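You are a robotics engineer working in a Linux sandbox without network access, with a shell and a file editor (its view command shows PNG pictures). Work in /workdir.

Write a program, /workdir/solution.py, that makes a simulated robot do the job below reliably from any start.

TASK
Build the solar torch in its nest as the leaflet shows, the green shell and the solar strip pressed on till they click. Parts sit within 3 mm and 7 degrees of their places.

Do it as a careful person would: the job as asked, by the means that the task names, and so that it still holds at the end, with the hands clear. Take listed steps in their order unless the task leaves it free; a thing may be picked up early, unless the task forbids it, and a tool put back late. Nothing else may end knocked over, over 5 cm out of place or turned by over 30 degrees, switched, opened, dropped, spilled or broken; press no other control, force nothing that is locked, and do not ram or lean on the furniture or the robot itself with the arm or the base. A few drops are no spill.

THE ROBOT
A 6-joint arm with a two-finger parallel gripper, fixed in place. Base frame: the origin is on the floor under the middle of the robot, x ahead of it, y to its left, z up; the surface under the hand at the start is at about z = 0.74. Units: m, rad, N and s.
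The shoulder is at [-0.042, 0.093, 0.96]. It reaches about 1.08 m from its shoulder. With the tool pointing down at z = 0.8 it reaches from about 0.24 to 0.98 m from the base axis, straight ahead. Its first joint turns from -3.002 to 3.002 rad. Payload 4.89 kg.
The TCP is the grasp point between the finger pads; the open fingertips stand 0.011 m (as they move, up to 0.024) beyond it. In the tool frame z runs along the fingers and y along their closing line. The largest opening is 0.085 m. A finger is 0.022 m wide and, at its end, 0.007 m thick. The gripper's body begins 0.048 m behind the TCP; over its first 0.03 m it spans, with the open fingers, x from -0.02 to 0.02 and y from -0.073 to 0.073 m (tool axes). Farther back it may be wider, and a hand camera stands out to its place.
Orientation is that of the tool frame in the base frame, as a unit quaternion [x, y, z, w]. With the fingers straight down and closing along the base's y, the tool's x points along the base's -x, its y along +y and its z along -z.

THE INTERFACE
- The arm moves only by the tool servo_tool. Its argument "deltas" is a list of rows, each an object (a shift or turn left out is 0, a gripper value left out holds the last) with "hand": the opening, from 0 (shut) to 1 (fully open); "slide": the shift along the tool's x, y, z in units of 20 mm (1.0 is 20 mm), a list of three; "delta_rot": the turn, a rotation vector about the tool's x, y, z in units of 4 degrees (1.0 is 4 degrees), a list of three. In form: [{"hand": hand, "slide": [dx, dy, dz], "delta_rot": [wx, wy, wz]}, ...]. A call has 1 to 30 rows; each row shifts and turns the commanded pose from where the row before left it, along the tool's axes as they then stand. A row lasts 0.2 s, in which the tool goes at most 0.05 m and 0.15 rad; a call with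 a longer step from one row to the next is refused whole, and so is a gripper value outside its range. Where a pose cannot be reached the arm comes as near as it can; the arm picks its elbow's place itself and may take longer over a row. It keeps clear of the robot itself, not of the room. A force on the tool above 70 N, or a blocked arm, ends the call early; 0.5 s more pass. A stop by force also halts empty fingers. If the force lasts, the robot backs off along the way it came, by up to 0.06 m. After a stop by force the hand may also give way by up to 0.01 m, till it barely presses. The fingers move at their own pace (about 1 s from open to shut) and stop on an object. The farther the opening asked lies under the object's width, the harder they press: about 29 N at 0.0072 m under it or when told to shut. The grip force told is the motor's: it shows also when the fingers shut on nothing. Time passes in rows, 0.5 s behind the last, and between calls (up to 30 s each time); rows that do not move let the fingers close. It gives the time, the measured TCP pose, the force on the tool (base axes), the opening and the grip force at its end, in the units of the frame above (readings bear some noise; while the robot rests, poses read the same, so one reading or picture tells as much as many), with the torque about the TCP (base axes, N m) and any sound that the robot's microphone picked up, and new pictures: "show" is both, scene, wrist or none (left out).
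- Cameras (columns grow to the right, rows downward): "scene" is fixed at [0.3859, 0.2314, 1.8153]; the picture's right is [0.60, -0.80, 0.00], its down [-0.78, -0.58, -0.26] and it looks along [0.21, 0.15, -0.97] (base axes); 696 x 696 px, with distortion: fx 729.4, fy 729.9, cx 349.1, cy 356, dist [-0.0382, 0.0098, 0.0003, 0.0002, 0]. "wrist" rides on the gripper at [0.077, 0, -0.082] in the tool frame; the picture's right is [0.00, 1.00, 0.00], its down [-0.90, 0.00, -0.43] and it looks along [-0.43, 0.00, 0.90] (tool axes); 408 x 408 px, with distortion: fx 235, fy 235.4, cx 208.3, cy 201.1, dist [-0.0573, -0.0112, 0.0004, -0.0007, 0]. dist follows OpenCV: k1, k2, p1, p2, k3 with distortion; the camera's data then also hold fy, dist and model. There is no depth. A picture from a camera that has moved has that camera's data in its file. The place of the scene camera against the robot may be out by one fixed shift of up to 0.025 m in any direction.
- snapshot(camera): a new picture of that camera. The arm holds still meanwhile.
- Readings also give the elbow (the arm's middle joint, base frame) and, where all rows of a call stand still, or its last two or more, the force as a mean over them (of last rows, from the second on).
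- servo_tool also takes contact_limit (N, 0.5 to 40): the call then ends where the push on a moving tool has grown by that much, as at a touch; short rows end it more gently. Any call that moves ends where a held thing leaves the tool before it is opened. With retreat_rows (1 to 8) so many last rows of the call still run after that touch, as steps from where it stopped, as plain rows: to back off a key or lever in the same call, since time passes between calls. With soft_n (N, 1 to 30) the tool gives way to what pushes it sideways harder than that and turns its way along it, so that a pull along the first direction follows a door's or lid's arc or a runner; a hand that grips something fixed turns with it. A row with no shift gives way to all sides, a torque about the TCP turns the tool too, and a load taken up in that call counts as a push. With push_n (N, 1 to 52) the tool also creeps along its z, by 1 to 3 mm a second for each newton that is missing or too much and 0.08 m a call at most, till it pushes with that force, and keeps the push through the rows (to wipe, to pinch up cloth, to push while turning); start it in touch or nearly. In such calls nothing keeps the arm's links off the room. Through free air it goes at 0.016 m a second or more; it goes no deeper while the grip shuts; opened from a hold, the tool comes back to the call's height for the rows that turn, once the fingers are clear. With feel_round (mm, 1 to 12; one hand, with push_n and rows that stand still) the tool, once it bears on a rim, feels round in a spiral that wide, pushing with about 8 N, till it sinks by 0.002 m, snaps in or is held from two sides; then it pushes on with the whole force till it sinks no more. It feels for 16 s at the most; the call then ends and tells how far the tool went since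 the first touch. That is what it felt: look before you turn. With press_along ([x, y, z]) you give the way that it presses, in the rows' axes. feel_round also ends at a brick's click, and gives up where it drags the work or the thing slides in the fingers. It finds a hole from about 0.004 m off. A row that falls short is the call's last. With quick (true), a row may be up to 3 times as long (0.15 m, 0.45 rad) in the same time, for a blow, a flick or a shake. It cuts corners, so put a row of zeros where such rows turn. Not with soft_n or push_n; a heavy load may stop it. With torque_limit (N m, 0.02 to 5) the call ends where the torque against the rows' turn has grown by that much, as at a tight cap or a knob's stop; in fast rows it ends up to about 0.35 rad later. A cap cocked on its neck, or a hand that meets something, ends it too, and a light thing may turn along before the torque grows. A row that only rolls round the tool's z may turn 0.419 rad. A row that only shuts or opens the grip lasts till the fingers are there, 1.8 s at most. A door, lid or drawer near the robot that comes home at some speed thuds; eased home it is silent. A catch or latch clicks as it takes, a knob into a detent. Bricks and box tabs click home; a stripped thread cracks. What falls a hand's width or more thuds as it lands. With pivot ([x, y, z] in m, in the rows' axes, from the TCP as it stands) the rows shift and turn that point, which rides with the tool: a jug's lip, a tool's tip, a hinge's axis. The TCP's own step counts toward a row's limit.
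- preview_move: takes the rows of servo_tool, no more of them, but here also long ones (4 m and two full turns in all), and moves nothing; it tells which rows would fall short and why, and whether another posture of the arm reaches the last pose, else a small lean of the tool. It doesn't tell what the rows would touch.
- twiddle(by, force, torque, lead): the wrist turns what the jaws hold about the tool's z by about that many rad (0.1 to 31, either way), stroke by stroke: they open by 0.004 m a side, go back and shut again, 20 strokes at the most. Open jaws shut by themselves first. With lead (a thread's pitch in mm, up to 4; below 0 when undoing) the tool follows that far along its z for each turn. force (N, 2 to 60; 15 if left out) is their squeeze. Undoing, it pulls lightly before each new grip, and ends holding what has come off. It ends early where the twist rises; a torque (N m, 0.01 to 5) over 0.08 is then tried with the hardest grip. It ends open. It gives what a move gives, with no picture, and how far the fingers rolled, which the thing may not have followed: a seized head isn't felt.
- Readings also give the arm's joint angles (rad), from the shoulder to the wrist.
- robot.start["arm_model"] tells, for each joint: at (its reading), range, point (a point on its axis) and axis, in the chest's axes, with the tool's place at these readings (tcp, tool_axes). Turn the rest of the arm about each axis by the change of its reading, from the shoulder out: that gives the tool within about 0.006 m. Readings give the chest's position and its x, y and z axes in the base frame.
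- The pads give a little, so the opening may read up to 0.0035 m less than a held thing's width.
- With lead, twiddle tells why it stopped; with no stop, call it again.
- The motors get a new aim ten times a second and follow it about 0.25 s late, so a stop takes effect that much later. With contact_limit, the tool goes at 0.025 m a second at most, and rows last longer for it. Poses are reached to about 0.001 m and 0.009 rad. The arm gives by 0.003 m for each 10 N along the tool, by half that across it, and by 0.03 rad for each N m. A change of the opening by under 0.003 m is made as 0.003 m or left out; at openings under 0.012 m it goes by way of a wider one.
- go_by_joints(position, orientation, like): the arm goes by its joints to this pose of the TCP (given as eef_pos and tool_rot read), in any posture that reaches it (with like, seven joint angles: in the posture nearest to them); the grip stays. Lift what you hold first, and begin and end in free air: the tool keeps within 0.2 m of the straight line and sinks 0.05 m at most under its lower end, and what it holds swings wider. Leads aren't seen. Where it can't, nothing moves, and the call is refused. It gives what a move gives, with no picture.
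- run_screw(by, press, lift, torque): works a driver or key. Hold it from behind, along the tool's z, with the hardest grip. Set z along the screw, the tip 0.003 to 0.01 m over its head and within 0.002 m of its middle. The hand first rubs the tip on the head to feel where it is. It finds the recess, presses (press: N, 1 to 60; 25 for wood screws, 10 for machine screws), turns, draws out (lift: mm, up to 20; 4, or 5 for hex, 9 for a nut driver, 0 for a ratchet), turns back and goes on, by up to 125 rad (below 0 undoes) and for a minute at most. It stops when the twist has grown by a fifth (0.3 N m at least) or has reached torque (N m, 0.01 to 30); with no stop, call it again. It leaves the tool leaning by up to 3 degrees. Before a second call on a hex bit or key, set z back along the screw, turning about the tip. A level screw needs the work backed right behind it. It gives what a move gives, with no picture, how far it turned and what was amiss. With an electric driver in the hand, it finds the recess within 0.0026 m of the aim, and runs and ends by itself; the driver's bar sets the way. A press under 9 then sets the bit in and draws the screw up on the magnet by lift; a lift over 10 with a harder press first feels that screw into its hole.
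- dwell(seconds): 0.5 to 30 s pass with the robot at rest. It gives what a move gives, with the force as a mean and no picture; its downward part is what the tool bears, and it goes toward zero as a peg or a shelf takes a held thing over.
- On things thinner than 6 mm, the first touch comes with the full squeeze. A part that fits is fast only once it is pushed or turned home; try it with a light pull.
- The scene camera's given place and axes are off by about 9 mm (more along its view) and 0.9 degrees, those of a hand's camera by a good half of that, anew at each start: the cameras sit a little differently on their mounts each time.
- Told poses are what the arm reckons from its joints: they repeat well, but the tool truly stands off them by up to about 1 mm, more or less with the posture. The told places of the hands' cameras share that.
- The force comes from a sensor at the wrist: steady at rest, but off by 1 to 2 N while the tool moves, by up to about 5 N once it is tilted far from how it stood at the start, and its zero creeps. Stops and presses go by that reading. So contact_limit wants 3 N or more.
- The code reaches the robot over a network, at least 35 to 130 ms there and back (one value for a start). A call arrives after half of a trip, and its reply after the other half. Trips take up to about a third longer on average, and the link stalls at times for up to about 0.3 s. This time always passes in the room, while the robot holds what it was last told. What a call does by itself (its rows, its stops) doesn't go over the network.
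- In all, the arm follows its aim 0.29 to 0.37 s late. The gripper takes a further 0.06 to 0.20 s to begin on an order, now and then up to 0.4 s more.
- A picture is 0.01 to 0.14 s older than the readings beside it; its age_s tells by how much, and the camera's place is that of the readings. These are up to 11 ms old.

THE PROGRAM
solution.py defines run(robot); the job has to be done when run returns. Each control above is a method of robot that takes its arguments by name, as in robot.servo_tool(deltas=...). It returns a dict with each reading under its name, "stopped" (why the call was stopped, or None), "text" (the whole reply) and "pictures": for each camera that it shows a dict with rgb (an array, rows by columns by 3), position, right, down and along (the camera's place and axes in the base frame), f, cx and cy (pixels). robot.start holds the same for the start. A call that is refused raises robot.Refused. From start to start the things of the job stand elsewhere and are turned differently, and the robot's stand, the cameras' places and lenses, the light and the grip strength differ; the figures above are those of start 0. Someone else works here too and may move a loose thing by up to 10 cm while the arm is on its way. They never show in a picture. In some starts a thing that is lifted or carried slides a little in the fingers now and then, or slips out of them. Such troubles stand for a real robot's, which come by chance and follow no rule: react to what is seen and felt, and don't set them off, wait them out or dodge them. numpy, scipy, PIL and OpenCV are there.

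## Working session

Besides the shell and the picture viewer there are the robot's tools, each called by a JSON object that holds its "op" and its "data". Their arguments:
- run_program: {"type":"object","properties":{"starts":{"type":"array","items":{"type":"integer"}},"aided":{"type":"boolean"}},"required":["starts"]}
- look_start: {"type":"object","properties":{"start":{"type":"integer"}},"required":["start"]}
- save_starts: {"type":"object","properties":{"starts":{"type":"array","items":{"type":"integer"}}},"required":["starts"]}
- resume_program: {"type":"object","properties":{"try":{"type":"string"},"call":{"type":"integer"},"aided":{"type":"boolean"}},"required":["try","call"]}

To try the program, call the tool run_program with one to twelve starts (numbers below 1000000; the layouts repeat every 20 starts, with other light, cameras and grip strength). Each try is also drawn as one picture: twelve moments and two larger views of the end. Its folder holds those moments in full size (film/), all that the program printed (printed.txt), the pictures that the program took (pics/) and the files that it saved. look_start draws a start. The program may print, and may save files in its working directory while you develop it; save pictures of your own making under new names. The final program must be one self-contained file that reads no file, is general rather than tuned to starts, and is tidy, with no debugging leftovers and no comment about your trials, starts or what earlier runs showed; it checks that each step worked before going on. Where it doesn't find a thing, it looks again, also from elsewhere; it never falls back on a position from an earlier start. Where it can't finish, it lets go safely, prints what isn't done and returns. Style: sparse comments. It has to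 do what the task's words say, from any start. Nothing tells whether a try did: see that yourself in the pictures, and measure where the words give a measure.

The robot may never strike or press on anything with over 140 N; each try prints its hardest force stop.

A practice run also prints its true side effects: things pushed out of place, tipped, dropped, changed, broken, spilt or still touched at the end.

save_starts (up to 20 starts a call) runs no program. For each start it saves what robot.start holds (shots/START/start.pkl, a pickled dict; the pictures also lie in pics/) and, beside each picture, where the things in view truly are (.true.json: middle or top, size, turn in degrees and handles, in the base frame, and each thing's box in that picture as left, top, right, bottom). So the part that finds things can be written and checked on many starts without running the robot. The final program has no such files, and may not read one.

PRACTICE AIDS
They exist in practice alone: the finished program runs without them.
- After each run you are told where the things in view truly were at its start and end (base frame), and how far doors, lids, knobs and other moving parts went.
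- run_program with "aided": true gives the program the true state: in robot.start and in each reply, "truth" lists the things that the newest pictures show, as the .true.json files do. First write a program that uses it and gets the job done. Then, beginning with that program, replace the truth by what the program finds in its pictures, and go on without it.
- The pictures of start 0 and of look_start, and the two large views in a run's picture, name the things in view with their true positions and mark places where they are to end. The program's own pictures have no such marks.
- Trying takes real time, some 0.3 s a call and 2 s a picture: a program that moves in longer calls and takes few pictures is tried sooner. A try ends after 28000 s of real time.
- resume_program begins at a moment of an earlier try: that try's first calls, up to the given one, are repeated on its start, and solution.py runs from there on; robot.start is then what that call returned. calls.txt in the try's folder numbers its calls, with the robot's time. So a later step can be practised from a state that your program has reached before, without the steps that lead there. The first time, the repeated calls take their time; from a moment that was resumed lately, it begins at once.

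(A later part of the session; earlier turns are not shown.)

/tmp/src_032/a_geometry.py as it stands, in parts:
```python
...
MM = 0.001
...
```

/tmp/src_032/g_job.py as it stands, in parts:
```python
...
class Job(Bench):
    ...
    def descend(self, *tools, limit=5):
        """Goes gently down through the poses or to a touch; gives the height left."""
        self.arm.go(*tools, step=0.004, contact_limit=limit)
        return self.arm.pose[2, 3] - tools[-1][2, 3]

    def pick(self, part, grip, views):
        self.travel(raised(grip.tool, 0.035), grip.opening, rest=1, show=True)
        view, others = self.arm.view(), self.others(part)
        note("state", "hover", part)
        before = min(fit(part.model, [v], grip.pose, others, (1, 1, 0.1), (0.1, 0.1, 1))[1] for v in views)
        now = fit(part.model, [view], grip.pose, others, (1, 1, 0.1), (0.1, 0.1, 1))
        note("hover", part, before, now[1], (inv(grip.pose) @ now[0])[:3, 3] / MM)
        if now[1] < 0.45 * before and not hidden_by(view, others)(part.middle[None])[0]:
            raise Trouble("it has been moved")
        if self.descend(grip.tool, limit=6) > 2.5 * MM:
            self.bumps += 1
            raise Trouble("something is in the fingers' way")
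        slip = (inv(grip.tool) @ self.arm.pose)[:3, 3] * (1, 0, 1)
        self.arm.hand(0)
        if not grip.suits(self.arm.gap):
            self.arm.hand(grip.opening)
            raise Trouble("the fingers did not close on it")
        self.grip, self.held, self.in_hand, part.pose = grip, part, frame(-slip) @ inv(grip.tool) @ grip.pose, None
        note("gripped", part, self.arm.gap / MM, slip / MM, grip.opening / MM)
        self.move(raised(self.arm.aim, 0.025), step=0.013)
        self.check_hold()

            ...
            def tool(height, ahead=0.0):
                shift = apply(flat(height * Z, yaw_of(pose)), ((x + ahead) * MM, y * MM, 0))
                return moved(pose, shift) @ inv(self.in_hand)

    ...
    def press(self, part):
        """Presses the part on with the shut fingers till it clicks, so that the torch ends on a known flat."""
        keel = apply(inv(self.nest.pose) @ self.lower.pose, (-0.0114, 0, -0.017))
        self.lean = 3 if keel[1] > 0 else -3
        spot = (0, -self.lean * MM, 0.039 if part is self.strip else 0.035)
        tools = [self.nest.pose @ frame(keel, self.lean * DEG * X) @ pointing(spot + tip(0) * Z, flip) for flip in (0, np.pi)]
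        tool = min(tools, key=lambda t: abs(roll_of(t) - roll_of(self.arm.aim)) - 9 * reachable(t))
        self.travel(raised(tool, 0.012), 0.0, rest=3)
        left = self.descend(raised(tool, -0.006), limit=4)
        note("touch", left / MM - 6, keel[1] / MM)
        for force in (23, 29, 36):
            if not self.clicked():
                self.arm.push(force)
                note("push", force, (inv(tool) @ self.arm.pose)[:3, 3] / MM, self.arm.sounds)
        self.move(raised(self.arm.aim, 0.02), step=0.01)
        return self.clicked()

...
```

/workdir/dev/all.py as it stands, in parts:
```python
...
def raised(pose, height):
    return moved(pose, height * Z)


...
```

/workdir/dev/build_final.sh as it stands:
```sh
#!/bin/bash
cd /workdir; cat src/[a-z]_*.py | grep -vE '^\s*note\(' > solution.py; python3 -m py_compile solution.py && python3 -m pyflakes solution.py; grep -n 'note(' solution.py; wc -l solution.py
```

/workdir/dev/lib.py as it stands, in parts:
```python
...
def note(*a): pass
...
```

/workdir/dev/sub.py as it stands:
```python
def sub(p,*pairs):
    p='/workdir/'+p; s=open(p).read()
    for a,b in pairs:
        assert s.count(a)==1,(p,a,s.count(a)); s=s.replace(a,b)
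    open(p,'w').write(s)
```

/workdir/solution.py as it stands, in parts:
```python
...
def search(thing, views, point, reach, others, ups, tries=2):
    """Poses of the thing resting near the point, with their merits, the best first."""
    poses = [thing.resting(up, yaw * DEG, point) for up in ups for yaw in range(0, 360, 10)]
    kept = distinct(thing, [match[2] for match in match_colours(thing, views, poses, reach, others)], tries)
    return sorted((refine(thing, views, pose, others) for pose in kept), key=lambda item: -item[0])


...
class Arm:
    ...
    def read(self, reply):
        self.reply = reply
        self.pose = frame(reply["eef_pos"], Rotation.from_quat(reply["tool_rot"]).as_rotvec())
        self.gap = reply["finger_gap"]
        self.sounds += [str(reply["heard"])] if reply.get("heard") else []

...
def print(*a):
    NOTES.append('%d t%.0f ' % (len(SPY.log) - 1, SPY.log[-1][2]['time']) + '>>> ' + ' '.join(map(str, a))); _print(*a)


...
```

View /tmp/see.png

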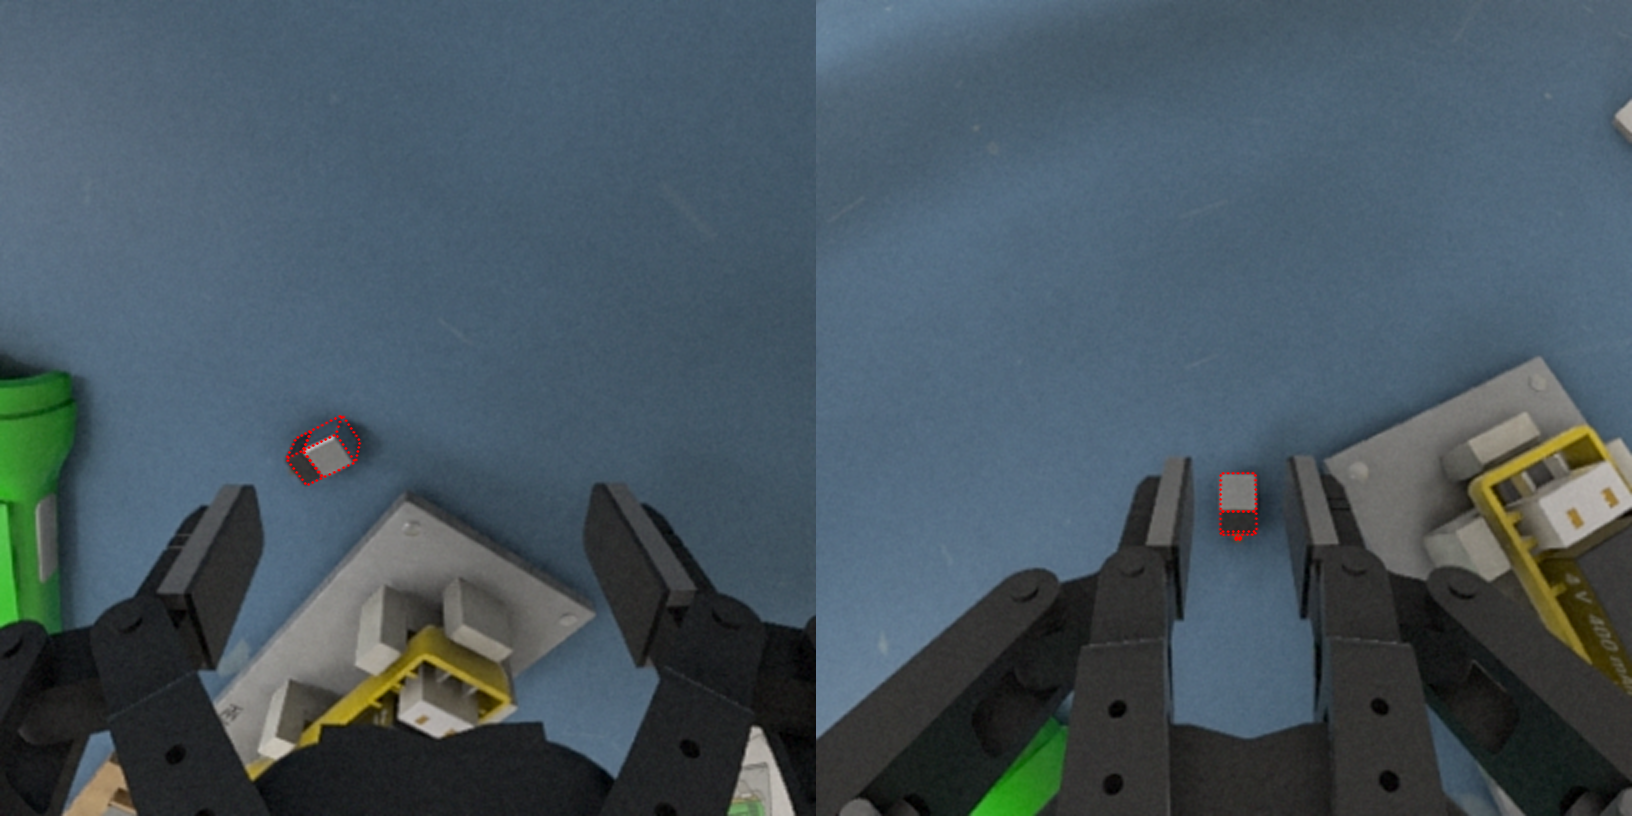

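```bash
cd /workdir/dev; python - <<'E'
from sub import sub
sub('src/g_job.py',
('''        if self.descend(grip.tool, limit=6) > 2.5 * MM:
''','''        # The corners of tilted fingers meet the bench's top early.
        if self.descend(grip.tool, limit=6) > (2.5 + 3 * np.linalg.norm(grip.tool[:2, 2])) * MM:
'''),
('''        left = self.descend(raised(tool, -0.006), limit=4)
        note("touch", left / MM - 6, keel[1] / MM)
''','''        self.descend(raised(tool, -0.006), limit=4)
        note("touch", (self.arm.pose - tool)[2, 3] / MM, keel[1] / MM)
'''))
E
cd ..; cat src/a_geometry.py; sed -n 1,222p src/b_shapes.py; cat src/c_things.py
```

```text
"""Builds the solar torch in its nest.

Everything is found by matching shape models to pictures of the wrist camera, which is calibrated
on the fingers and the nest first. Poses are 4 x 4 matrices in metres; shapes are given in mm.
"""
from dataclasses import dataclass
from functools import lru_cache
from itertools import product

import cv2
import numpy as np
from scipy.spatial import ConvexHull
from scipy.spatial.transform import Rotation

MM = 0.001
DEG = np.pi / 180
X, Y, Z = np.eye(3)


# ---------------------------------------------------------------- poses

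def frame(shift=(0, 0, 0), turn=(0, 0, 0)):
    pose = np.eye(4)
    pose[:3, :3] = cv2.Rodrigues(np.array(turn, float))[0]
    pose[:3, 3] = shift
    return pose


def flat(position, yaw):
    return frame(position, yaw * Z)


def from_axes(position, y, z):
    pose = frame(position)
    pose[:3, :3] = np.array([np.cross(y, z), y, z]).T
    return pose


def inv(pose):
    out = np.eye(4)
    out[:3, :3] = pose[:3, :3].T
    out[:3, 3] = -pose[:3, :3].T @ pose[:3, 3]
    return out


def apply(pose, points):
    return np.asarray(points) @ pose[:3, :3].T + pose[:3, 3]


def moved(pose, shift=(0, 0, 0), turn=(0, 0, 0)):
    """The pose shifted, and turned about its own origin, along the base's axes."""
    out = frame(pose[:3, 3] + shift, turn)
    out[:3, :3] = out[:3, :3] @ pose[:3, :3]
    return out


def turn_of(pose):
    return Rotation.from_matrix(pose[:3, :3]).as_rotvec()


def yaw_of(pose):
    return np.arctan2(pose[1, 0], pose[0, 0])


def apart(a, b):
    """Distance and angle between two poses."""
    return np.linalg.norm(a[:3, 3] - b[:3, 3]), np.linalg.norm(turn_of(inv(a) @ b))


def unit(v):
    return v / (np.linalg.norm(v, axis=-1, keepdims=True) + 1e-12)


# ---------------------------------------------------------------- shapes

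TABLE, DARK, PALE, RED, YELLOW, GREEN, BOARD, WOOD, NAVY, GLASS, PAPER, ANY = range(12)
PLAIN, HOLLOW, BLANK, SHINY = range(4)


class Model:
    """Convex solids as (points, colour, kind) and lines as (points, normal of their surface).

    A hollow solid shows only its round outline and hides none of the lines; a blank one shows no edges;
    a shiny one mirrors the bench, so its edges count less and only its upper face shows its colour.
    """

    def __init__(self, solids, lines=()):
        points, ends, normals, planes, owners, self.solids = [], [], [], [], [], []
        count = 0
        for corners, colour, kind in solids:
            corners = np.array(corners, float) * MM
            hull = ConvexHull(corners)
            faces = hull.equations
            planes.append(faces[np.unique(faces.round(5), axis=0, return_index=True)[1]])
            self.solids.append(slice(count, count + len(corners)))
            for i, k in product(range(len(faces)), range(3)):
                j = hull.neighbors[i, k]
                pair = faces[[i, j], :3]
                cut = kind == HOLLOW and max(np.abs(pair[:, 0]).max(), pair[:, 2].max()) > 0.9999
                if i < j and pair[0] @ pair[1] < 0.9999 and kind != BLANK and not cut:
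                    ends.append(np.delete(hull.simplices[i], k) + count)
                    normals.append(pair)
                    owners.append(kind)
            points.append(corners)
            count += len(corners)
        for path, normal in lines:
            for i in range(count, count + len(path) - 1):
                ends.append((i, i + 1))
                normals.append((normal, normal))
                owners.append(PLAIN)
            points.append(np.array(path, float) * MM)
            count += len(path)
        self.points = np.vstack(points)
        self.ends = np.array(ends, int).reshape(-1, 2)
        self.normals = np.array(normals, float).reshape(-1, 2, 3)
        bend = (self.normals[:, 0] * self.normals[:, 1]).sum(1)
        self.outer, self.worth = np.array(owners) == HOLLOW, np.where(np.array(owners) == SHINY, 0.3, 1)
        self.sharp = ((bend < 0.6) | (bend > 0.99995)) & ~self.outer
        self.colours = np.array([colour for _, colour, _ in solids])
        self.hollow, self.shiny = (np.array([kind == k for _, _, kind in solids]) for k in (HOLLOW, SHINY))
        self.planes = np.vstack(planes)
        self.first = np.cumsum([0] + [len(p) for p in planes[:-1]])
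        self.low, self.high = self.points.min(0), self.points.max(0)
        self.middle = (self.low + self.high) / 2
        self.radius = np.linalg.norm(self.points - self.middle, axis=1).max()

    def cast(self, eye, points, grow=-0.12 * MM):
        """At which share of the way from the eye to each point each solid is entered; inf if never."""
        height = self.planes[:, :3] @ eye + self.planes[:, 3] - grow
        rate = (points - eye) @ self.planes[:, :3].T
        rate[np.abs(rate) < 1e-12] = 1e-12
        share = -height / rate
        enter = np.maximum.reduceat(np.where(rate < 0, share, -np.inf), self.first, axis=1)
        leave = np.minimum.reduceat(np.where(rate > 0, share, np.inf), self.first, axis=1)
        return np.where((enter < leave) & (leave > 0), enter, np.inf)

    def hits(self, pose, eye, points, grow=0.0):
        """The first such share and the colour met there, with the model at a pose."""
        eye, points = apply(inv(pose), eye), apply(inv(pose), points)
        near = np.linalg.norm(np.cross(unit(points - eye), self.middle - eye), axis=1) < self.radius + abs(grow)
        share, colour = np.full(len(points), np.inf), np.zeros(len(points), int)
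        for chunk in np.array_split(np.flatnonzero(near), near.sum() // 4000 + 1):
            shares = self.cast(eye, points[chunk], grow)
            share[chunk], colour[chunk] = shares.min(1), self.colours[shares.argmin(1)]
        return share, colour

    def distances(self, points):
        """The signed distances of the points from the model, or a little less."""
        return np.maximum.reduceat(points @ self.planes[:, :3].T + self.planes[:, 3], self.first, axis=1).min(1)

    def distance(self, points, far=0.03):
        return self.distances(points[((points > self.low - far) & (points < self.high + far)).all(1)]).min(initial=far)

    def outline(self, eye, step):
        """Points on the edges seen from the eye, step radians apart, with the edges' directions and worth."""
        a, b = self.points[self.ends[:, 0]], self.points[self.ends[:, 1]]
        facing = (self.normals * unit(eye - (a + b) / 2)[:, None]).sum(2)
        seen = (facing[:, 0] * facing[:, 1] < 0) | (self.sharp & (facing.max(1) > 0.05))
        steps = np.linalg.norm(unit(a - eye) - unit(b - eye), axis=1) / step
        counts = np.where(seen & (steps > 0.4), np.ceil(steps), 0).astype(int)
        edge = np.repeat(np.arange(len(counts)), counts)
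        share = (np.arange(len(edge)) - np.repeat(np.cumsum(counts) - counts, counts) + 0.5) / counts[edge]
        points = a[edge] + (b - a)[edge] * share[:, None]
        free = ~((self.cast(eye, points) < 1) & (self.outer[edge, None] | ~self.hollow)).any(1)
        return points[free], unit(b - a)[edge[free]], self.worth[edge[free]]

    @lru_cache(None)
    def skin(self, step):
        """Points along all the edges."""
        a, b = self.points[self.ends[:, 0]], self.points[self.ends[:, 1]]
        points = np.vstack([np.linspace(p, q, int(np.linalg.norm(q - p) / step) + 2) for p, q in zip(a, b)])
        return points[np.unique(np.floor(points / step * 2), axis=0, return_index=True)[1]]


def box(x0, x1, y0, y1, z0, z1):
    return list(product((x0, x1), (y0, y1), (z0, z1)))


def prism(axis, outline, a, b):
    return [np.insert(np.array(p, float), axis, t) for p in outline for t in (a, b)]


def turned(*profile, sides=24):
    """A round body about x, from (x, radius) pairs."""
    return [(x, r * np.cos(a), r * np.sin(a)) for x, r in profile for a in np.arange(sides) * 2 * np.pi / sides]


def arch(side, power, *profile):
    """Half a body above (side 1) or below z = 0, from (x, half width, height) sections."""
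    angles = np.linspace(0, np.pi, 15)
    across = np.sign(np.cos(angles)) * np.abs(np.cos(angles)) ** (2 / power)
    up = np.abs(np.sin(angles).round(9)) ** (2 / power)
    return [(x, w * u, side * h * v) for x, w, h in profile for u, v in zip(across, up)]


def line(z, *path):
    return [(x, y, z) for x, y in path], Z


def loop(x0, x1, y0, y1, z):
    return line(z, (x0, y0), (x1, y0), (x1, y1), (x0, y1), (x0, y0))


def circle(x, y, z, radius):
    return line(z, *[(x + radius * np.cos(a), y + radius * np.sin(a)) for a in np.linspace(0, 2 * np.pi, 11)])


def shell(side, colour, kind):
    body = arch(side, 3.9, (-84, 17.2, 13.4), (-82.8, 19.8, 16), (-80, 21, 17.1), (50, 21, 17.1))
    head = arch(side, 2, (34, 19, 14), (49, 25.2, 25), (55, 27, 27), (63, 28.1, 28.1), (73.8, 28.1, 28.1))
    bezel = arch(side, 2, (70, 26.1, 26.1), (84.2, 26.1, 26.1))
    return [(points, colour, kind) for points in (body, head, bezel)]


def lower_shell():
    rim = [(-84, 0), (-84, 17), (-82.8, 19.8), (-80, 21), (34, 21), (39, 21.7), (44, 23.1), (49, 25.1), (54, 26.7),
           (59, 27.7), (64, 28.1), (74, 28.1), (74.5, 26.2), (84.2, 26.2), (84.2, 20.6), (80.7, 20.6), (80.7, 23.7),
           (77, 23.7), (77, 20.5), (75, 20.5), (75, 23), (69.8, 23), (69.8, 25.5)]
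    solids = shell(-1, YELLOW, HOLLOW)
    lines = [loop(22.5, 41, -8.3, 8.3, -4), loop(24.2, 39.4, -6.5, 6.5, -4), loop(43.2, 45.2, -12, 12, -2.6)]
    lines += [loop(x - 1, x + 1, y, 17, -2.9) for x, y in ((-56.9, -17), (-8.8, -17), (-2.8, -5), (16.2, -5))]
    for s in (1, -1):
        solids.append((box(-80, 34, s * 18.7, s * 20, -8, 0), YELLOW, BLANK))
        lines += [line(0, *[(x, s * y) for x, y in rim]), line(0, (-81, 0), (-81, s * 18.55), (34, s * 18.55)),
                  loop(46.8, 50.9, s * 8.4, s * 20.8, 0)]
        lines += [line(0, (x - 1.1, s * 18), (x - 1.1, s * 13.4), (x + 1.1, s * 13.4), (x + 1.1, s * 18))
                  for x in (-69.8, -61.7, -47.8, -17.8)]
    return Model(solids, lines)


def upper_shell():
    pads = [(box(-11.5, 31.5, s * 19, s * 22, 2, 11), ANY, BLANK) for s in (1, -1)]
    rim = (box(-58, 35, -14.5, 14.5, 10, 18.2), GREEN, BLANK)
    return Model(shell(1, GREEN, PLAIN) + pads + [rim], [loop(-56.5, 33.7, -13.3, 13.3, 18.3)])


def nest():
    def post(inner, outer, top):
        return [(inner, 8), (outer, 8), (outer, top), (inner + 2.3 * np.sign(inner), top), (inner, top - 2.3)]

    solids = [box(-112, 112, -50, 50, 0, 8), box(60, 72, -12, 12, 8, 12.1)]
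    solids += [prism(1, post(s * 85, s * 95, 31.5), -12, 12) for s in (1, -1)]
    for a, b in ((-74, -58), (2, 18)):
        solids += [box(a, b, -21.35, 21.35, 8, 23.3)] + [prism(0, post(s * 21.35, s * 33, 35.4), a, b) for s in (1, -1)]
    return Model([(points, PALE, PLAIN) for points in solids])


def rack():
    shown = [box(-125, 125, -35, 35, 0, 7.8)] + [box(-90 + s * 1.3, -90 + s * 7.6, -20, 20, 7.8, 16.5) for s in (1, -1)]
    shown += [box(x - 3, x + 3, -20, 20, 7.8, 18) for x in (39.5, 103)]
    cradle = [box(-40, -34, -13, 13, 7.8, 23), box(-18, -10, -18, 18, 7.8, 12)]
    return Model([(points, WOOD, PLAIN) for points in shown] + [(points, WOOD, BLANK) for points in cradle])


def pin_block():
    solids = [(box(-7, 7, -13, 13, 0, 20.8), PALE, PLAIN), (box(-15, -7, -10.4, 10.4, 0, 1.7), PALE, PLAIN)]
    solids += [(box(-14.5, -7, s * 5.4, s * 7.2, 4.9, 11.1), ANY, PLAIN) for s in (1, -1)]
    return Model(solids, [loop(-0.9, 4.05, s * 4.8, s * 7.8, 20.9) for s in (1, -1)])


def battery():
    solids = [(box(-22.2, 12.2, -12.9, 12.9, 0, 22), DARK, BLANK), (box(12.2, 22.2, -12.9, 12.9, 0, 21.5), DARK, BLANK),
              (box(12.2, 22.2, -12.9, 12.9, 21.5, 22), RED, BLANK), (box(-22.2, 22.2, -12.9, 12.9, 0, 22), ANY, SHINY)]
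    return Model(solids, [line(22, (12.2, -12.9), (12.2, 12.9)), loop(-22.2, 22.2, -12.9, 12.9, 22)])


def circuit_board():
    outline = [(u * (7.8 - dx), 0.85 + v * (5 - dy)) for u, v in product((1, -1), repeat=2) for dx, dy in ((1.2, 0), (0, 1.2))]
    solids = [(box(-13.5, 13.5, -13, 13, 0, 1.7), BOARD, PLAIN), (prism(2, outline, 1.7, 13.6), RED, PLAIN),
              (box(-3, 3, -10.6, -8.4, 1.7, 3), WOOD, PLAIN)]
    solids += [(box(x - 1.7, x + 1.7, 8.2, 10.8, 1.7, 3), DARK, BLANK) for x in (-9, -3, 3, 9)]
    return Model(solids, [circle(s * 9.55, -9.1, 1.7, 2.1) for s in (1, -1)])


def switch():
    solids = [(box(-6.9, 6.9, -5.95, 5.95, 0, 12.9), PALE, SHINY), (box(-6.9, 6.9, -5.95, 5.95, 12.9, 19.5), DARK, PLAIN)]
    return Model(solids, [loop(x - 0.6, x + 0.6, -1.3, 1.3, 21.2) for x in (-4.4, 0, 4.4)])


def lamp_cup():
    pieces = [turned((-14, 8), (-7.4, 8), sides=16), turned((-7.4, 8.3), (2.1, 15.6), (11.5, 20.5)), turned((11.5, 22.6), (14, 22.6))]
    return Model([(points, GLASS, PLAIN) for points in pieces])


def solar_strip():
    return Model([(box(-43.7, 43.7, -12.4, 12.4, 0, 2.8), NAVY, PLAIN), (box(-43, 43, -11.7, 11.7, 0, 0.5), DARK, BLANK)])


def leaflet():
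    return Model([(prism(0, [(0, 0), (149, 265), (193, 0)], -210, 210), PAPER, PLAIN)])


def corner(left, back):
    return Model([(box(left - 900, left, -900, 900, 0, 900), ANY, BLANK), (box(-900, 900, back, back + 900, 0, 900), ANY, BLANK)])

# ---------------------------------------------------------------- things

@dataclass
class WayIn:
    """Heights in mm over a part's place: where it can first catch, how high it may come to rest, and how low
    the fingertips may go. Also how far it is felt about where it catches, and swerves towards the head near the end."""

    lead: float
    slack: float
    floor: float = -99.0
    feel: float = 0.0
    ahead: float = 0.0


@dataclass(eq=False)
class Thing:
    """Lengths in mm.

    ups: the directions that can point up when it lies on a top, the usual one first.
    seat: its place in the torch, from the middle of the plane where the shells meet.
    grips: (x, y, height of the fingertips, turn, width) from above, the best first.
    holds: (middle, closing axis, width) for taking it from any side.
    symmetry: HALF if a half turn about z changes nothing, ROUND if no turn about x does.
    """

    name: str
    model: Model
    ups: tuple = (Z,)
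    seat: tuple = None
    way_in: WayIn = None
    grips: tuple = ()
    holds: tuple = ()
    symmetry: int = 0
    pose: np.ndarray = None

    @property
    def middle(self):
        return apply(self.pose, self.model.middle)

    @property
    def foot(self):
        """The point of the top that bears it, under its middle."""
        return np.r_[self.middle[:2], apply(self.pose, self.model.points)[:, 2].min()]

    def on_end(self, pose):
        return self.model.radius > 0.04 and abs(pose[2, 0]) > 0.9

    def resting(self, up, yaw, point):
        """Its pose with that direction up and its middle over a point of the top that bears it."""
        up = unit(np.array(up, float))
        pose = frame(turn=yaw * Z) @ inv(from_axes((0, 0, 0), unit(np.cross(up, X if abs(up[0]) < 0.8 else -Z)), up))
        pose[:3, 3] = point - apply(pose, self.model.middle) * (1, 1, 0) - (self.model.points @ up).min() * Z
        return pose

    def looks_like(self, pose, all_round=False):
        """The poses that can't be told from this one; of a round thing that lies, those with y level."""
        if self.symmetry == HALF:
            return [pose, pose @ frame(turn=np.pi * Z)]
        if self.symmetry != ROUND:
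            return [pose]
        axis = pose[:3, 0]
        sides = [flat(Z, yaw * DEG)[:3, 1] for yaw in range(0, 360, 30)] if abs(axis[2]) > 0.95 else [np.cross(Z, axis)]
        poses = [from_axes(pose[:3, 3], unit(y - axis * (axis @ y)), unit(np.cross(axis, y))) for y in sides]
        return poses + [p @ frame(turn=np.pi * X) for p in poses if all_round]

    def like(self, pose, wanted):
        """Of the poses that look the same, the one nearest to the wanted one."""
        if self.symmetry == ROUND:
            axis = pose[:3, 0] * (-1 if self.model.high[0] < 3 * MM and pose[:3, 0] @ wanted[:3, 0] < 0 else 1)
            y = unit(wanted[:3, 1] - axis * (axis @ wanted[:3, 1]) + np.cross(wanted[:3, 2], axis))
            return from_axes(pose[:3, 3], y, np.cross(axis, y))
        if self.symmetry == HALF and pose[:3, 0] @ wanted[:3, 0] < 0:
            return pose @ frame(turn=np.pi * Z)
        return pose


HALF, ROUND = 1, 2
PARTING = 39.9 * MM
RACK_PLACES = {"lamp cup": (-27, 0, 30.7), "lens": (-90, 0, 30.5), "solar strip": (75, 0, 18)}


def make_parts():
    """The parts in the leaflet's order."""
    return [
        Thing("lower shell", lower_shell(), [(0.077, 0, 1)], (0, 0, 0), WayIn(14, 5),
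              [(x, 0, z, 0, 42) for z in (-14, -9) for x in (-12, -22, -34, -44)],
              [((x, 0, -6), Y, 42) for x in (0, 20, -25, -55)]),
        Thing("pin block", pin_block(), [Z, -X, Y, -Y, X, -Z, (1, 0, -0.78)], (-65.5, 0, -13), WayIn(13, 5.7, 13.7, 3),
              [(0, 0, z, 0, 26) for z in (10.5, 14, 16.5)],
              [((0, 0, 10.5), Y, 26), ((0, 0, 16), X, 14), ((0, 0, 10.4), Z, 21)]),
        Thing("battery", battery(), [Z, Y, -Y, -Z, X, -X], (-32.85, 0, -13), WayIn(13, 5.7, 13.7, 3),
              [(x, 0, z, 0, 26) for z in (10.5, 14, 17) for x in (0, -9, 9)],
              [((0, 0, 11), Y, 26), ((0, 0, 11), X, 45), ((0, 0, 11), Z, 22)]),
        Thing("circuit board", circuit_board(), [Z, (1, 0, -0.5), (-1, 0, -0.5), (0, -1, -0.55), -Z, (0, 1, -0.65)],
              (6.7, 0, -2.9), WayIn(5.5, 3.4, 3.7, 2), [(0, 0.85, z, 0, 10) for z in (5, 8)],
              [((0, 0.85, 9), Y, 10), ((0, 0.85, 9), X, 15.6), ((0, 0, 1), Y, 26), ((0, 0, 1), X, 27), ((0, 0.85, 6.8), Z, 13.6)]),
        Thing("switch", switch(), [Z, Y, X, -Z], (31.8, 0, -13), WayIn(10, 4.8, 13.7, 3),
              [(0, 0, z, 0, 12) for z in (13, 15.5)],
              [((0, 0, 10), Y, 12), ((0, 0, 10), X, 14), ((0, 0, 10), Z, 20)], HALF),
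        Thing("lamp cup", lamp_cup(), [(0.57, 0, 1), -X, X], (60.3, 0, -0.4), WayIn(11, 2.5, 0.9, ahead=1.4),
              [(12.7, 0, z, 0, 45) for z in (-1, 2.5)],
              [((12.7, 0, 0), Y, 45), ((-10.7, 0, 0), Y, 16)], ROUND),
        Thing("lens", Model([(turned((-1.1, 22.4), (1.1, 22.4)), GLASS, PLAIN)]), [X], (78.85, 0, -1.2), WayIn(11, 5, 24.2),
              [(0, 0, z, 90, 2.3) for z in (15.5,)], [((0, 0, 0), Y, 45)], ROUND),
        Thing("green shell", upper_shell(), [Z, (0.077, 0, -1)], (0, 0, 0), WayIn(7, 3.9, -4),
              [(x, 0, z, 0, 42) for z in (1.5, 5) for x in (-10, 8, -26, -42)],
              [((x, 0, 6), Y, 42) for x in (0, 20, -25, -55)]),
        Thing("solar strip", solar_strip(), [Z, -Z, Y], (-11.4, 0, 18.6), WayIn(3.7, 2.9, 0.7),
              [(x, 0, z, 0, 25) for z in (-1, 0.5, 1.2) for x in (0, -10, 10)],
              [((x, 0, 1.4), Y, 25) for x in (0, 15, 32)], HALF),
    ]
```

```bash
cd /workdir; cp -r src /tmp/src_034; dev/build_final.sh 2>&1 | grep -v pyflakes; cat > dev/lint.py <<'E'
import ast,re
src=open('/workdir/solution.py').read(); tree=ast.parse(src)
for f in ast.walk(tree):
    if isinstance(f,ast.FunctionDef):
        st={n.id for n in ast.walk(f) if isinstance(n,ast.Name) and isinstance(n.ctx,ast.Store)}|{a.arg for a in f.args.args}
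        ld={n.id for n in ast.walk(f) if isinstance(n,ast.Name) and isinstance(n.ctx,ast.Load)}
        if st-ld-{'_','self'}: print('unused local',f.name,st-ld-{'_','self'})
names={f.name for f in ast.walk(tree) if isinstance(f,(ast.FunctionDef,ast.ClassDef))}|{n.attr for n in ast.walk(tree) if isinstance(n,ast.Attribute) and isinstance(n.ctx,ast.Store)}|{n.id for s in tree.body if isinstance(s,ast.Assign) for n in ast.walk(s) if isinstance(n,ast.Name)}
for n in names:
    if len(re.findall(r'\b%s\b'%n,src))<2: print('unused',n)
print('longest line',max(map(len,src.splitlines())))
print([l.strip() for l in src.splitlines() if re.search(r'#\s+[A-Za-z]',l)])
print([l for l in src.splitlines() if re.search(r'\bopen\(|pickle|truth|print\(',l)])
E
python dev/lint.py
```

```text
1697 solution.py
unused run
longest line 142
["# Mean and spread of each colour: log brightness against the table's, red - green, yellow - blue.", 'HIGH = 0.33  # over the top, above everything that stands on it', 'LOOSE = 0.033  # height of the tallest loose part', '# All views share this matrix, so the earlier ones are corrected too.', '# The lens would tip a cup further that rides on a rib.', '# The thin strip is only caught by fingertips that bear on what it lies on.', '# Set down leaning, a squat part topples onto its base; a long one is stood on its end for that.', "# The corners of tilted fingers meet the bench's top early.", '# A drop is felt late, so the part may lie anywhere back along its way.']
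['                print(f"{name}: {trouble}")', '            print(f"Stopped: {error}.")', '    print("Not fitted: " + ", ".join(left) if left else "The torch is built.")']
```

{"op": "run_program", "data": {"starts": [146,147,148,149,150,151,152,153,154,155,156,157]}}

```text
start 146: the program ran to its end; ended at 551 s after 182 calls; force stops 0; side effects: none; picture: runs/034_start146/film.png
truly, at the start (base frame, m): lower shell middle [0.493, 0.413, 0.75], turned -26.0 degrees; charging pin block middle [0.931, 0.146, 0.751], turned 132.0 degrees; torch battery middle [0.678, -0.078, 0.751], turned 45.0 degrees; circuit board middle [1.036, 0.072, 0.747], turned -54.0 degrees; switch block middle [0.533, 0.224, 0.75], turned 136.0 degrees; lamp cup middle [0.814, 0.032, 0.771], turned -135.0 degrees; round lens middle [0.769, 0.076, 0.771], turned -45.0 degrees; upper shell middle [0.787, 0.24, 0.754], turned 140.0 degrees; solar strip middle [0.885, -0.04, 0.76], turned -44.0 degrees
truly, at the end (base frame, m): lower shell middle [0.669, 0.232, 0.767], turned -45.0 degrees; upper shell middle [0.67, 0.233, 0.794], turned -45.0 degrees; solar strip middle [0.662, 0.241, 0.798], turned -45.0 degrees; leaflet middle [0.865, 0.436, 0.873], turned -46.0 degrees
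The torch is built.

start 147: the program ran to its end; ended at 562 s after 180 calls; force stops 0; side effects: none; picture: runs/034_start147/film.png
truly, at the start (base frame, m): lower shell middle [0.105, 0.532, 0.75], turned -19.0 degrees; charging pin block middle [0.498, 0.432, 0.751], turned 134.0 degrees; torch battery middle [0.538, 0.701, 0.751], turned 104.0 degrees; circuit board middle [0.432, 0.72, 0.747], turned -179.0 degrees; switch block middle [0.157, 0.649, 0.75], turned 139.0 degrees; lamp cup middle [0.503, 0.548, 0.771], turned -90.0 degrees; round lens middle [0.44, 0.548, 0.771], turned 0.0 degrees; upper shell middle [-0.102, 0.62, 0.754], turned -87.0 degrees; solar strip middle [0.6, 0.548, 0.76], turned 0.0 degrees
truly, at the end (base frame, m): lower shell middle [0.261, 0.587, 0.767], turned 0.0 degrees; upper shell middle [0.261, 0.588, 0.794], turned 1.0 degrees; solar strip middle [0.249, 0.589, 0.798], turned 0.0 degrees; leaflet middle [0.236, 0.885, 0.873], turned 0.0 degrees
solar strip: stopped in row 11: the held thing left the tool; the commanded pose is now the measured one
The torch is built.

start 148: the program ran to its end; ended at 563 s after 176 calls; force stops 0; side effects: none; picture: runs/034_start148/film.png
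truly, at the start (base frame, m): lower shell middle [0.453, 0.362, 0.75], turned -69.0 degrees; charging pin block middle [0.649, 0.409, 0.751], turned -91.0 degrees; torch battery middle [0.996, 0.231, 0.751], turned 6.0 degrees; circuit board middle [0.943, -0.056, 0.747], turned 124.0 degrees; switch block middle [0.727, 0.168, 0.75], turned 10.0 degrees; lamp cup middle [0.779, 0.067, 0.771], turned -135.0 degrees; round lens middle [0.734, 0.112, 0.771], turned -45.0 degrees; upper shell middle [0.52, 0.478, 0.754], turned -36.0 degrees; solar strip middle [0.847, -0.001, 0.76], turned -45.0 degrees
truly, at the end (base frame, m): lower shell middle [0.636, 0.268, 0.767], turned -45.0 degrees; upper shell middle [0.635, 0.267, 0.794], turned -45.0 degrees; solar strip middle [0.627, 0.275, 0.798], turned -45.0 degrees; leaflet middle [0.846, 0.46, 0.873], turned -47.0 degrees
battery: it has been moved
The torch is built.

start 149: the program ran to its end; ended at 558 s after 177 calls; force stops 0; side effects: none; picture: runs/034_start149/film.png
truly, at the start (base frame, m): lower shell middle [0.449, 0.372, 0.75], turned -56.0 degrees; charging pin block middle [0.81, 0.24, 0.751], turned 105.0 degrees; torch battery middle [0.614, -0.073, 0.751], turned -107.0 degrees; circuit board middle [0.55, 0.152, 0.747], turned -55.0 degrees; switch block middle [0.689, 0.424, 0.75], turned 170.0 degrees; lamp cup middle [0.743, 0.103, 0.771], turned -135.0 degrees; round lens middle [0.699, 0.147, 0.771], turned -45.0 degrees; upper shell middle [0.396, 0.646, 0.754], turned -72.0 degrees; solar strip middle [0.808, 0.03, 0.76], turned -45.0 degrees
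truly, at the end (base frame, m): upper shell middle [0.6, 0.303, 0.794], turned -45.0 degrees; solar strip middle [0.592, 0.311, 0.798], turned -45.0 degrees; leaflet middle [0.787, 0.525, 0.873], turned -43.0 degrees
The torch is built.

start 150: the program ran to its end; ended at 543 s after 171 calls; force stops 0; side effects: none; picture: runs/034_start150/film.png
truly, at the start (base frame, m): lower shell middle [0.515, 0.247, 0.75], turned -33.0 degrees; charging pin block middle [0.917, 0.084, 0.751], turned -47.0 degrees; torch battery middle [0.823, 0.122, 0.751], turned 160.0 degrees; circuit board middle [0.77, 0.24, 0.747], turned -28.0 degrees; switch block middle [0.631, 0.12, 0.75], turned 63.0 degrees; lamp cup middle [0.814, 0.032, 0.771], turned -135.0 degrees; round lens middle [0.769, 0.077, 0.771], turned -45.0 degrees; upper shell middle [0.649, 0.381, 0.754], turned 127.0 degrees; solar strip middle [0.879, -0.034, 0.76], turned -42.0 degrees
truly, at the end (base frame, m): lower shell middle [0.671, 0.232, 0.767], turned -45.0 degrees; upper shell middle [0.671, 0.232, 0.794], turned -45.0 degrees; solar strip middle [0.663, 0.24, 0.798], turned -45.0 degrees; leaflet middle [0.845, 0.469, 0.873], turned -47.0 degrees
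The torch is built.

start 151: the program ran to its end; ended at 537 s after 179 calls; force stops 0; side effects: none; picture: runs/034_start151/film.png
truly, at the start (base frame, m): lower shell middle [0.45, 0.548, 0.75], turned -51.0 degrees; charging pin block middle [0.99, 0.118, 0.751], turned 139.0 degrees; torch battery middle [0.6, 0.255, 0.751], turned -6.0 degrees; circuit board middle [0.785, -0.009, 0.747], turned 77.0 degrees; switch block middle [0.434, 0.456, 0.75], turned 119.0 degrees; lamp cup middle [0.779, 0.138, 0.771], turned -135.0 degrees; round lens middle [0.734, 0.183, 0.771], turned -45.0 degrees; upper shell middle [0.513, 0.705, 0.754], turned -32.0 degrees; solar strip middle [0.85, 0.065, 0.76], turned -41.0 degrees
truly, at the end (base frame, m): lower shell middle [0.635, 0.337, 0.767], turned -45.0 degrees; upper shell middle [0.636, 0.338, 0.794], turned -45.0 degrees; solar strip middle [0.628, 0.347, 0.798], turned -45.0 degrees; leaflet middle [0.749, 0.465, 0.873], turned -44.0 degrees
The torch is built.

start 152: the program ran to its end; ended at 1502 s after 274 calls; force stops 0; side effects: none; picture: runs/034_start152/film.png
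truly, at the start (base frame, m): lower shell middle [0.35, 0.441, 0.75], turned -16.0 degrees; charging pin block middle [0.726, -0.058, 0.751], turned -40.0 degrees; torch battery middle [0.56, 0.167, 0.751], turned -38.0 degrees; circuit board middle [0.898, -0.025, 0.747], turned -80.0 degrees; switch block middle [0.65, 0.385, 0.75], turned 18.0 degrees; lamp cup middle [0.743, 0.103, 0.771], turned -135.0 degrees; round lens middle [0.699, 0.147, 0.771], turned -45.0 degrees; upper shell middle [0.446, 0.606, 0.754], turned -119.0 degrees; solar strip middle [0.812, 0.034, 0.76], turned -45.0 degrees
truly, at the end (base frame, m): upper shell middle [0.598, 0.302, 0.794], turned -45.0 degrees; solar strip middle [0.608, 0.331, 0.779], turned -53.0 degrees; leaflet middle [0.823, 0.476, 0.873], turned -46.0 degrees
solar strip: stopped in row 1: the held thing left the tool; the commanded pose is now the measured one
Stopped: the solar strip was not found.
Not fitted: solar strip

start 153: the program ran to its end; ended at 886 s after 252 calls; force stops 0; side effects: none; picture: runs/034_start153/film.png
truly, at the start (base frame, m): lower shell middle [0.013, 0.549, 0.75], turned -2.0 degrees; charging pin block middle [0.126, 0.669, 0.751], turned 14.0 degrees; torch battery middle [0.463, 0.403, 0.751], turned 67.0 degrees; circuit board middle [0.14, 0.38, 0.747], turned -105.0 degrees; switch block middle [0.167, 0.659, 0.75], turned 103.0 degrees; lamp cup middle [0.453, 0.498, 0.771], turned -90.0 degrees; round lens middle [0.39, 0.498, 0.771], turned 0.0 degrees; upper shell middle [-0.111, 0.687, 0.754], turned -122.0 degrees; solar strip middle [0.55, 0.498, 0.76], turned 0.0 degrees
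truly, at the end (base frame, m): lower shell middle [0.211, 0.539, 0.767], turned 0.0 degrees; upper shell middle [0.211, 0.54, 0.794], turned 0.0 degrees; solar strip middle [0.199, 0.54, 0.798], turned 0.0 degrees; leaflet middle [0.228, 0.819, 0.873], turned 1.0 degrees
solar strip: stopped in row 15: the held thing left the tool; the commanded pose is now the measured one
solar strip: the fingers did not close on it
solar strip: the fingers did not close on it
solar strip: the fingers did not close on it
solar strip: the fingers did not close on it
The torch is built.

start 154: the program ran to its end; ended at 543 s after 184 calls; force stops 0; side effects: none; picture: runs/034_start154/film.png
truly, at the start (base frame, m): lower shell middle [0.085, 0.465, 0.75], turned 12.0 degrees; charging pin block middle [0.477, 0.651, 0.751], turned 140.0 degrees; torch battery middle [0.582, 0.819, 0.751], turned -113.0 degrees; circuit board middle [0.675, 0.618, 0.747], turned -14.0 degrees; switch block middle [0.254, 0.663, 0.75], turned 177.0 degrees; lamp cup middle [0.503, 0.548, 0.771], turned -90.0 degrees; round lens middle [0.44, 0.548, 0.771], turned 0.0 degrees; upper shell middle [-0.044, 0.603, 0.754], turned -27.0 degrees; solar strip middle [0.6, 0.548, 0.76], turned 0.0 degrees
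truly, at the end (base frame, m): lower shell middle [0.26, 0.587, 0.767], turned 0.0 degrees; upper shell middle [0.26, 0.588, 0.794], turned 0.0 degrees; solar strip middle [0.248, 0.589, 0.798], turned 0.0 degrees; leaflet middle [0.271, 0.854, 0.873], turned 4.0 degrees
The torch is built.

start 155: the program ran to its end; ended at 522 s after 180 calls; force stops 0; side effects: none; picture: runs/034_start155/film.png
truly, at the start (base frame, m): lower shell middle [0.503, -0.023, 0.75], turned -104.0 degrees; charging pin block middle [0.718, -0.652, 0.751], turned -144.0 degrees; torch battery middle [0.615, -0.701, 0.751], turned -6.0 degrees; circuit board middle [0.451, -0.457, 0.747], turned 14.0 degrees; switch block middle [0.711, -0.223, 0.75], turned -4.0 degrees; lamp cup middle [0.548, -0.553, 0.771], turned 180.0 degrees; round lens middle [0.548, -0.49, 0.771], turned -90.0 degrees; upper shell middle [0.617, 0.026, 0.754], turned -78.0 degrees; solar strip middle [0.548, -0.647, 0.76], turned -95.0 degrees
truly, at the end (base frame, m): upper shell middle [0.586, -0.31, 0.794], turned -90.0 degrees; solar strip middle [0.586, -0.299, 0.798], turned -90.0 degrees; leaflet middle [0.872, -0.239, 0.873], turned -88.0 degrees
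The torch is built.

start 156: the program ran to its end; ended at 505 s after 168 calls; force stops 0; side effects: none; picture: runs/034_start156/film.png
truly, at the start (base frame, m): lower shell middle [0.421, 0.292, 0.75], turned -48.0 degrees; charging pin block middle [0.777, -0.118, 0.751], turned -155.0 degrees; torch battery middle [0.61, 0.118, 0.751], turned -116.0 degrees; circuit board middle [0.715, 0.003, 0.747], turned 18.0 degrees; switch block middle [0.542, 0.338, 0.75], turned 147.0 degrees; lamp cup middle [0.814, 0.032, 0.771], turned -135.0 degrees; round lens middle [0.769, 0.077, 0.771], turned -45.0 degrees; upper shell middle [0.44, 0.489, 0.754], turned 144.0 degrees; solar strip middle [0.88, -0.041, 0.76], turned -43.0 degrees
truly, at the end (base frame, m): lower shell middle [0.67, 0.232, 0.767], turned -46.0 degrees; upper shell middle [0.671, 0.233, 0.794], turned -45.0 degrees; solar strip middle [0.663, 0.241, 0.798], turned -45.0 degrees; leaflet middle [0.897, 0.321, 0.873], turned -28.0 degrees
The torch is built.

start 157: the program ran to its end; ended at 486 s after 165 calls; force stops 0; side effects: none; picture: runs/034_start157/film.png
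truly, at the start (base frame, m): lower shell middle [0.412, 0.371, 0.75], turned -51.0 degrees; charging pin block middle [0.723, 0.318, 0.751], turned 110.0 degrees; torch battery middle [0.465, 0.229, 0.751], turned -21.0 degrees; circuit board middle [0.868, 0.188, 0.747], turned 175.0 degrees; switch block middle [0.571, 0.445, 0.75], turned -72.0 degrees; lamp cup middle [0.743, 0.103, 0.771], turned -135.0 degrees; round lens middle [0.699, 0.147, 0.771], turned -45.0 degrees; upper shell middle [0.482, 0.506, 0.754], turned 63.0 degrees; solar strip middle [0.812, 0.034, 0.76], turned -45.0 degrees
truly, at the end (base frame, m): lower shell middle [0.599, 0.302, 0.767], turned -45.0 degrees; round lens middle [0.654, 0.247, 0.779], turned -111.0 degrees; upper shell middle [0.6, 0.302, 0.794], turned -45.0 degrees; solar strip middle [0.592, 0.31, 0.798], turned -45.0 degrees; leaflet middle [0.812, 0.49, 0.873], turned -46.0 degrees
The torch is built.
```

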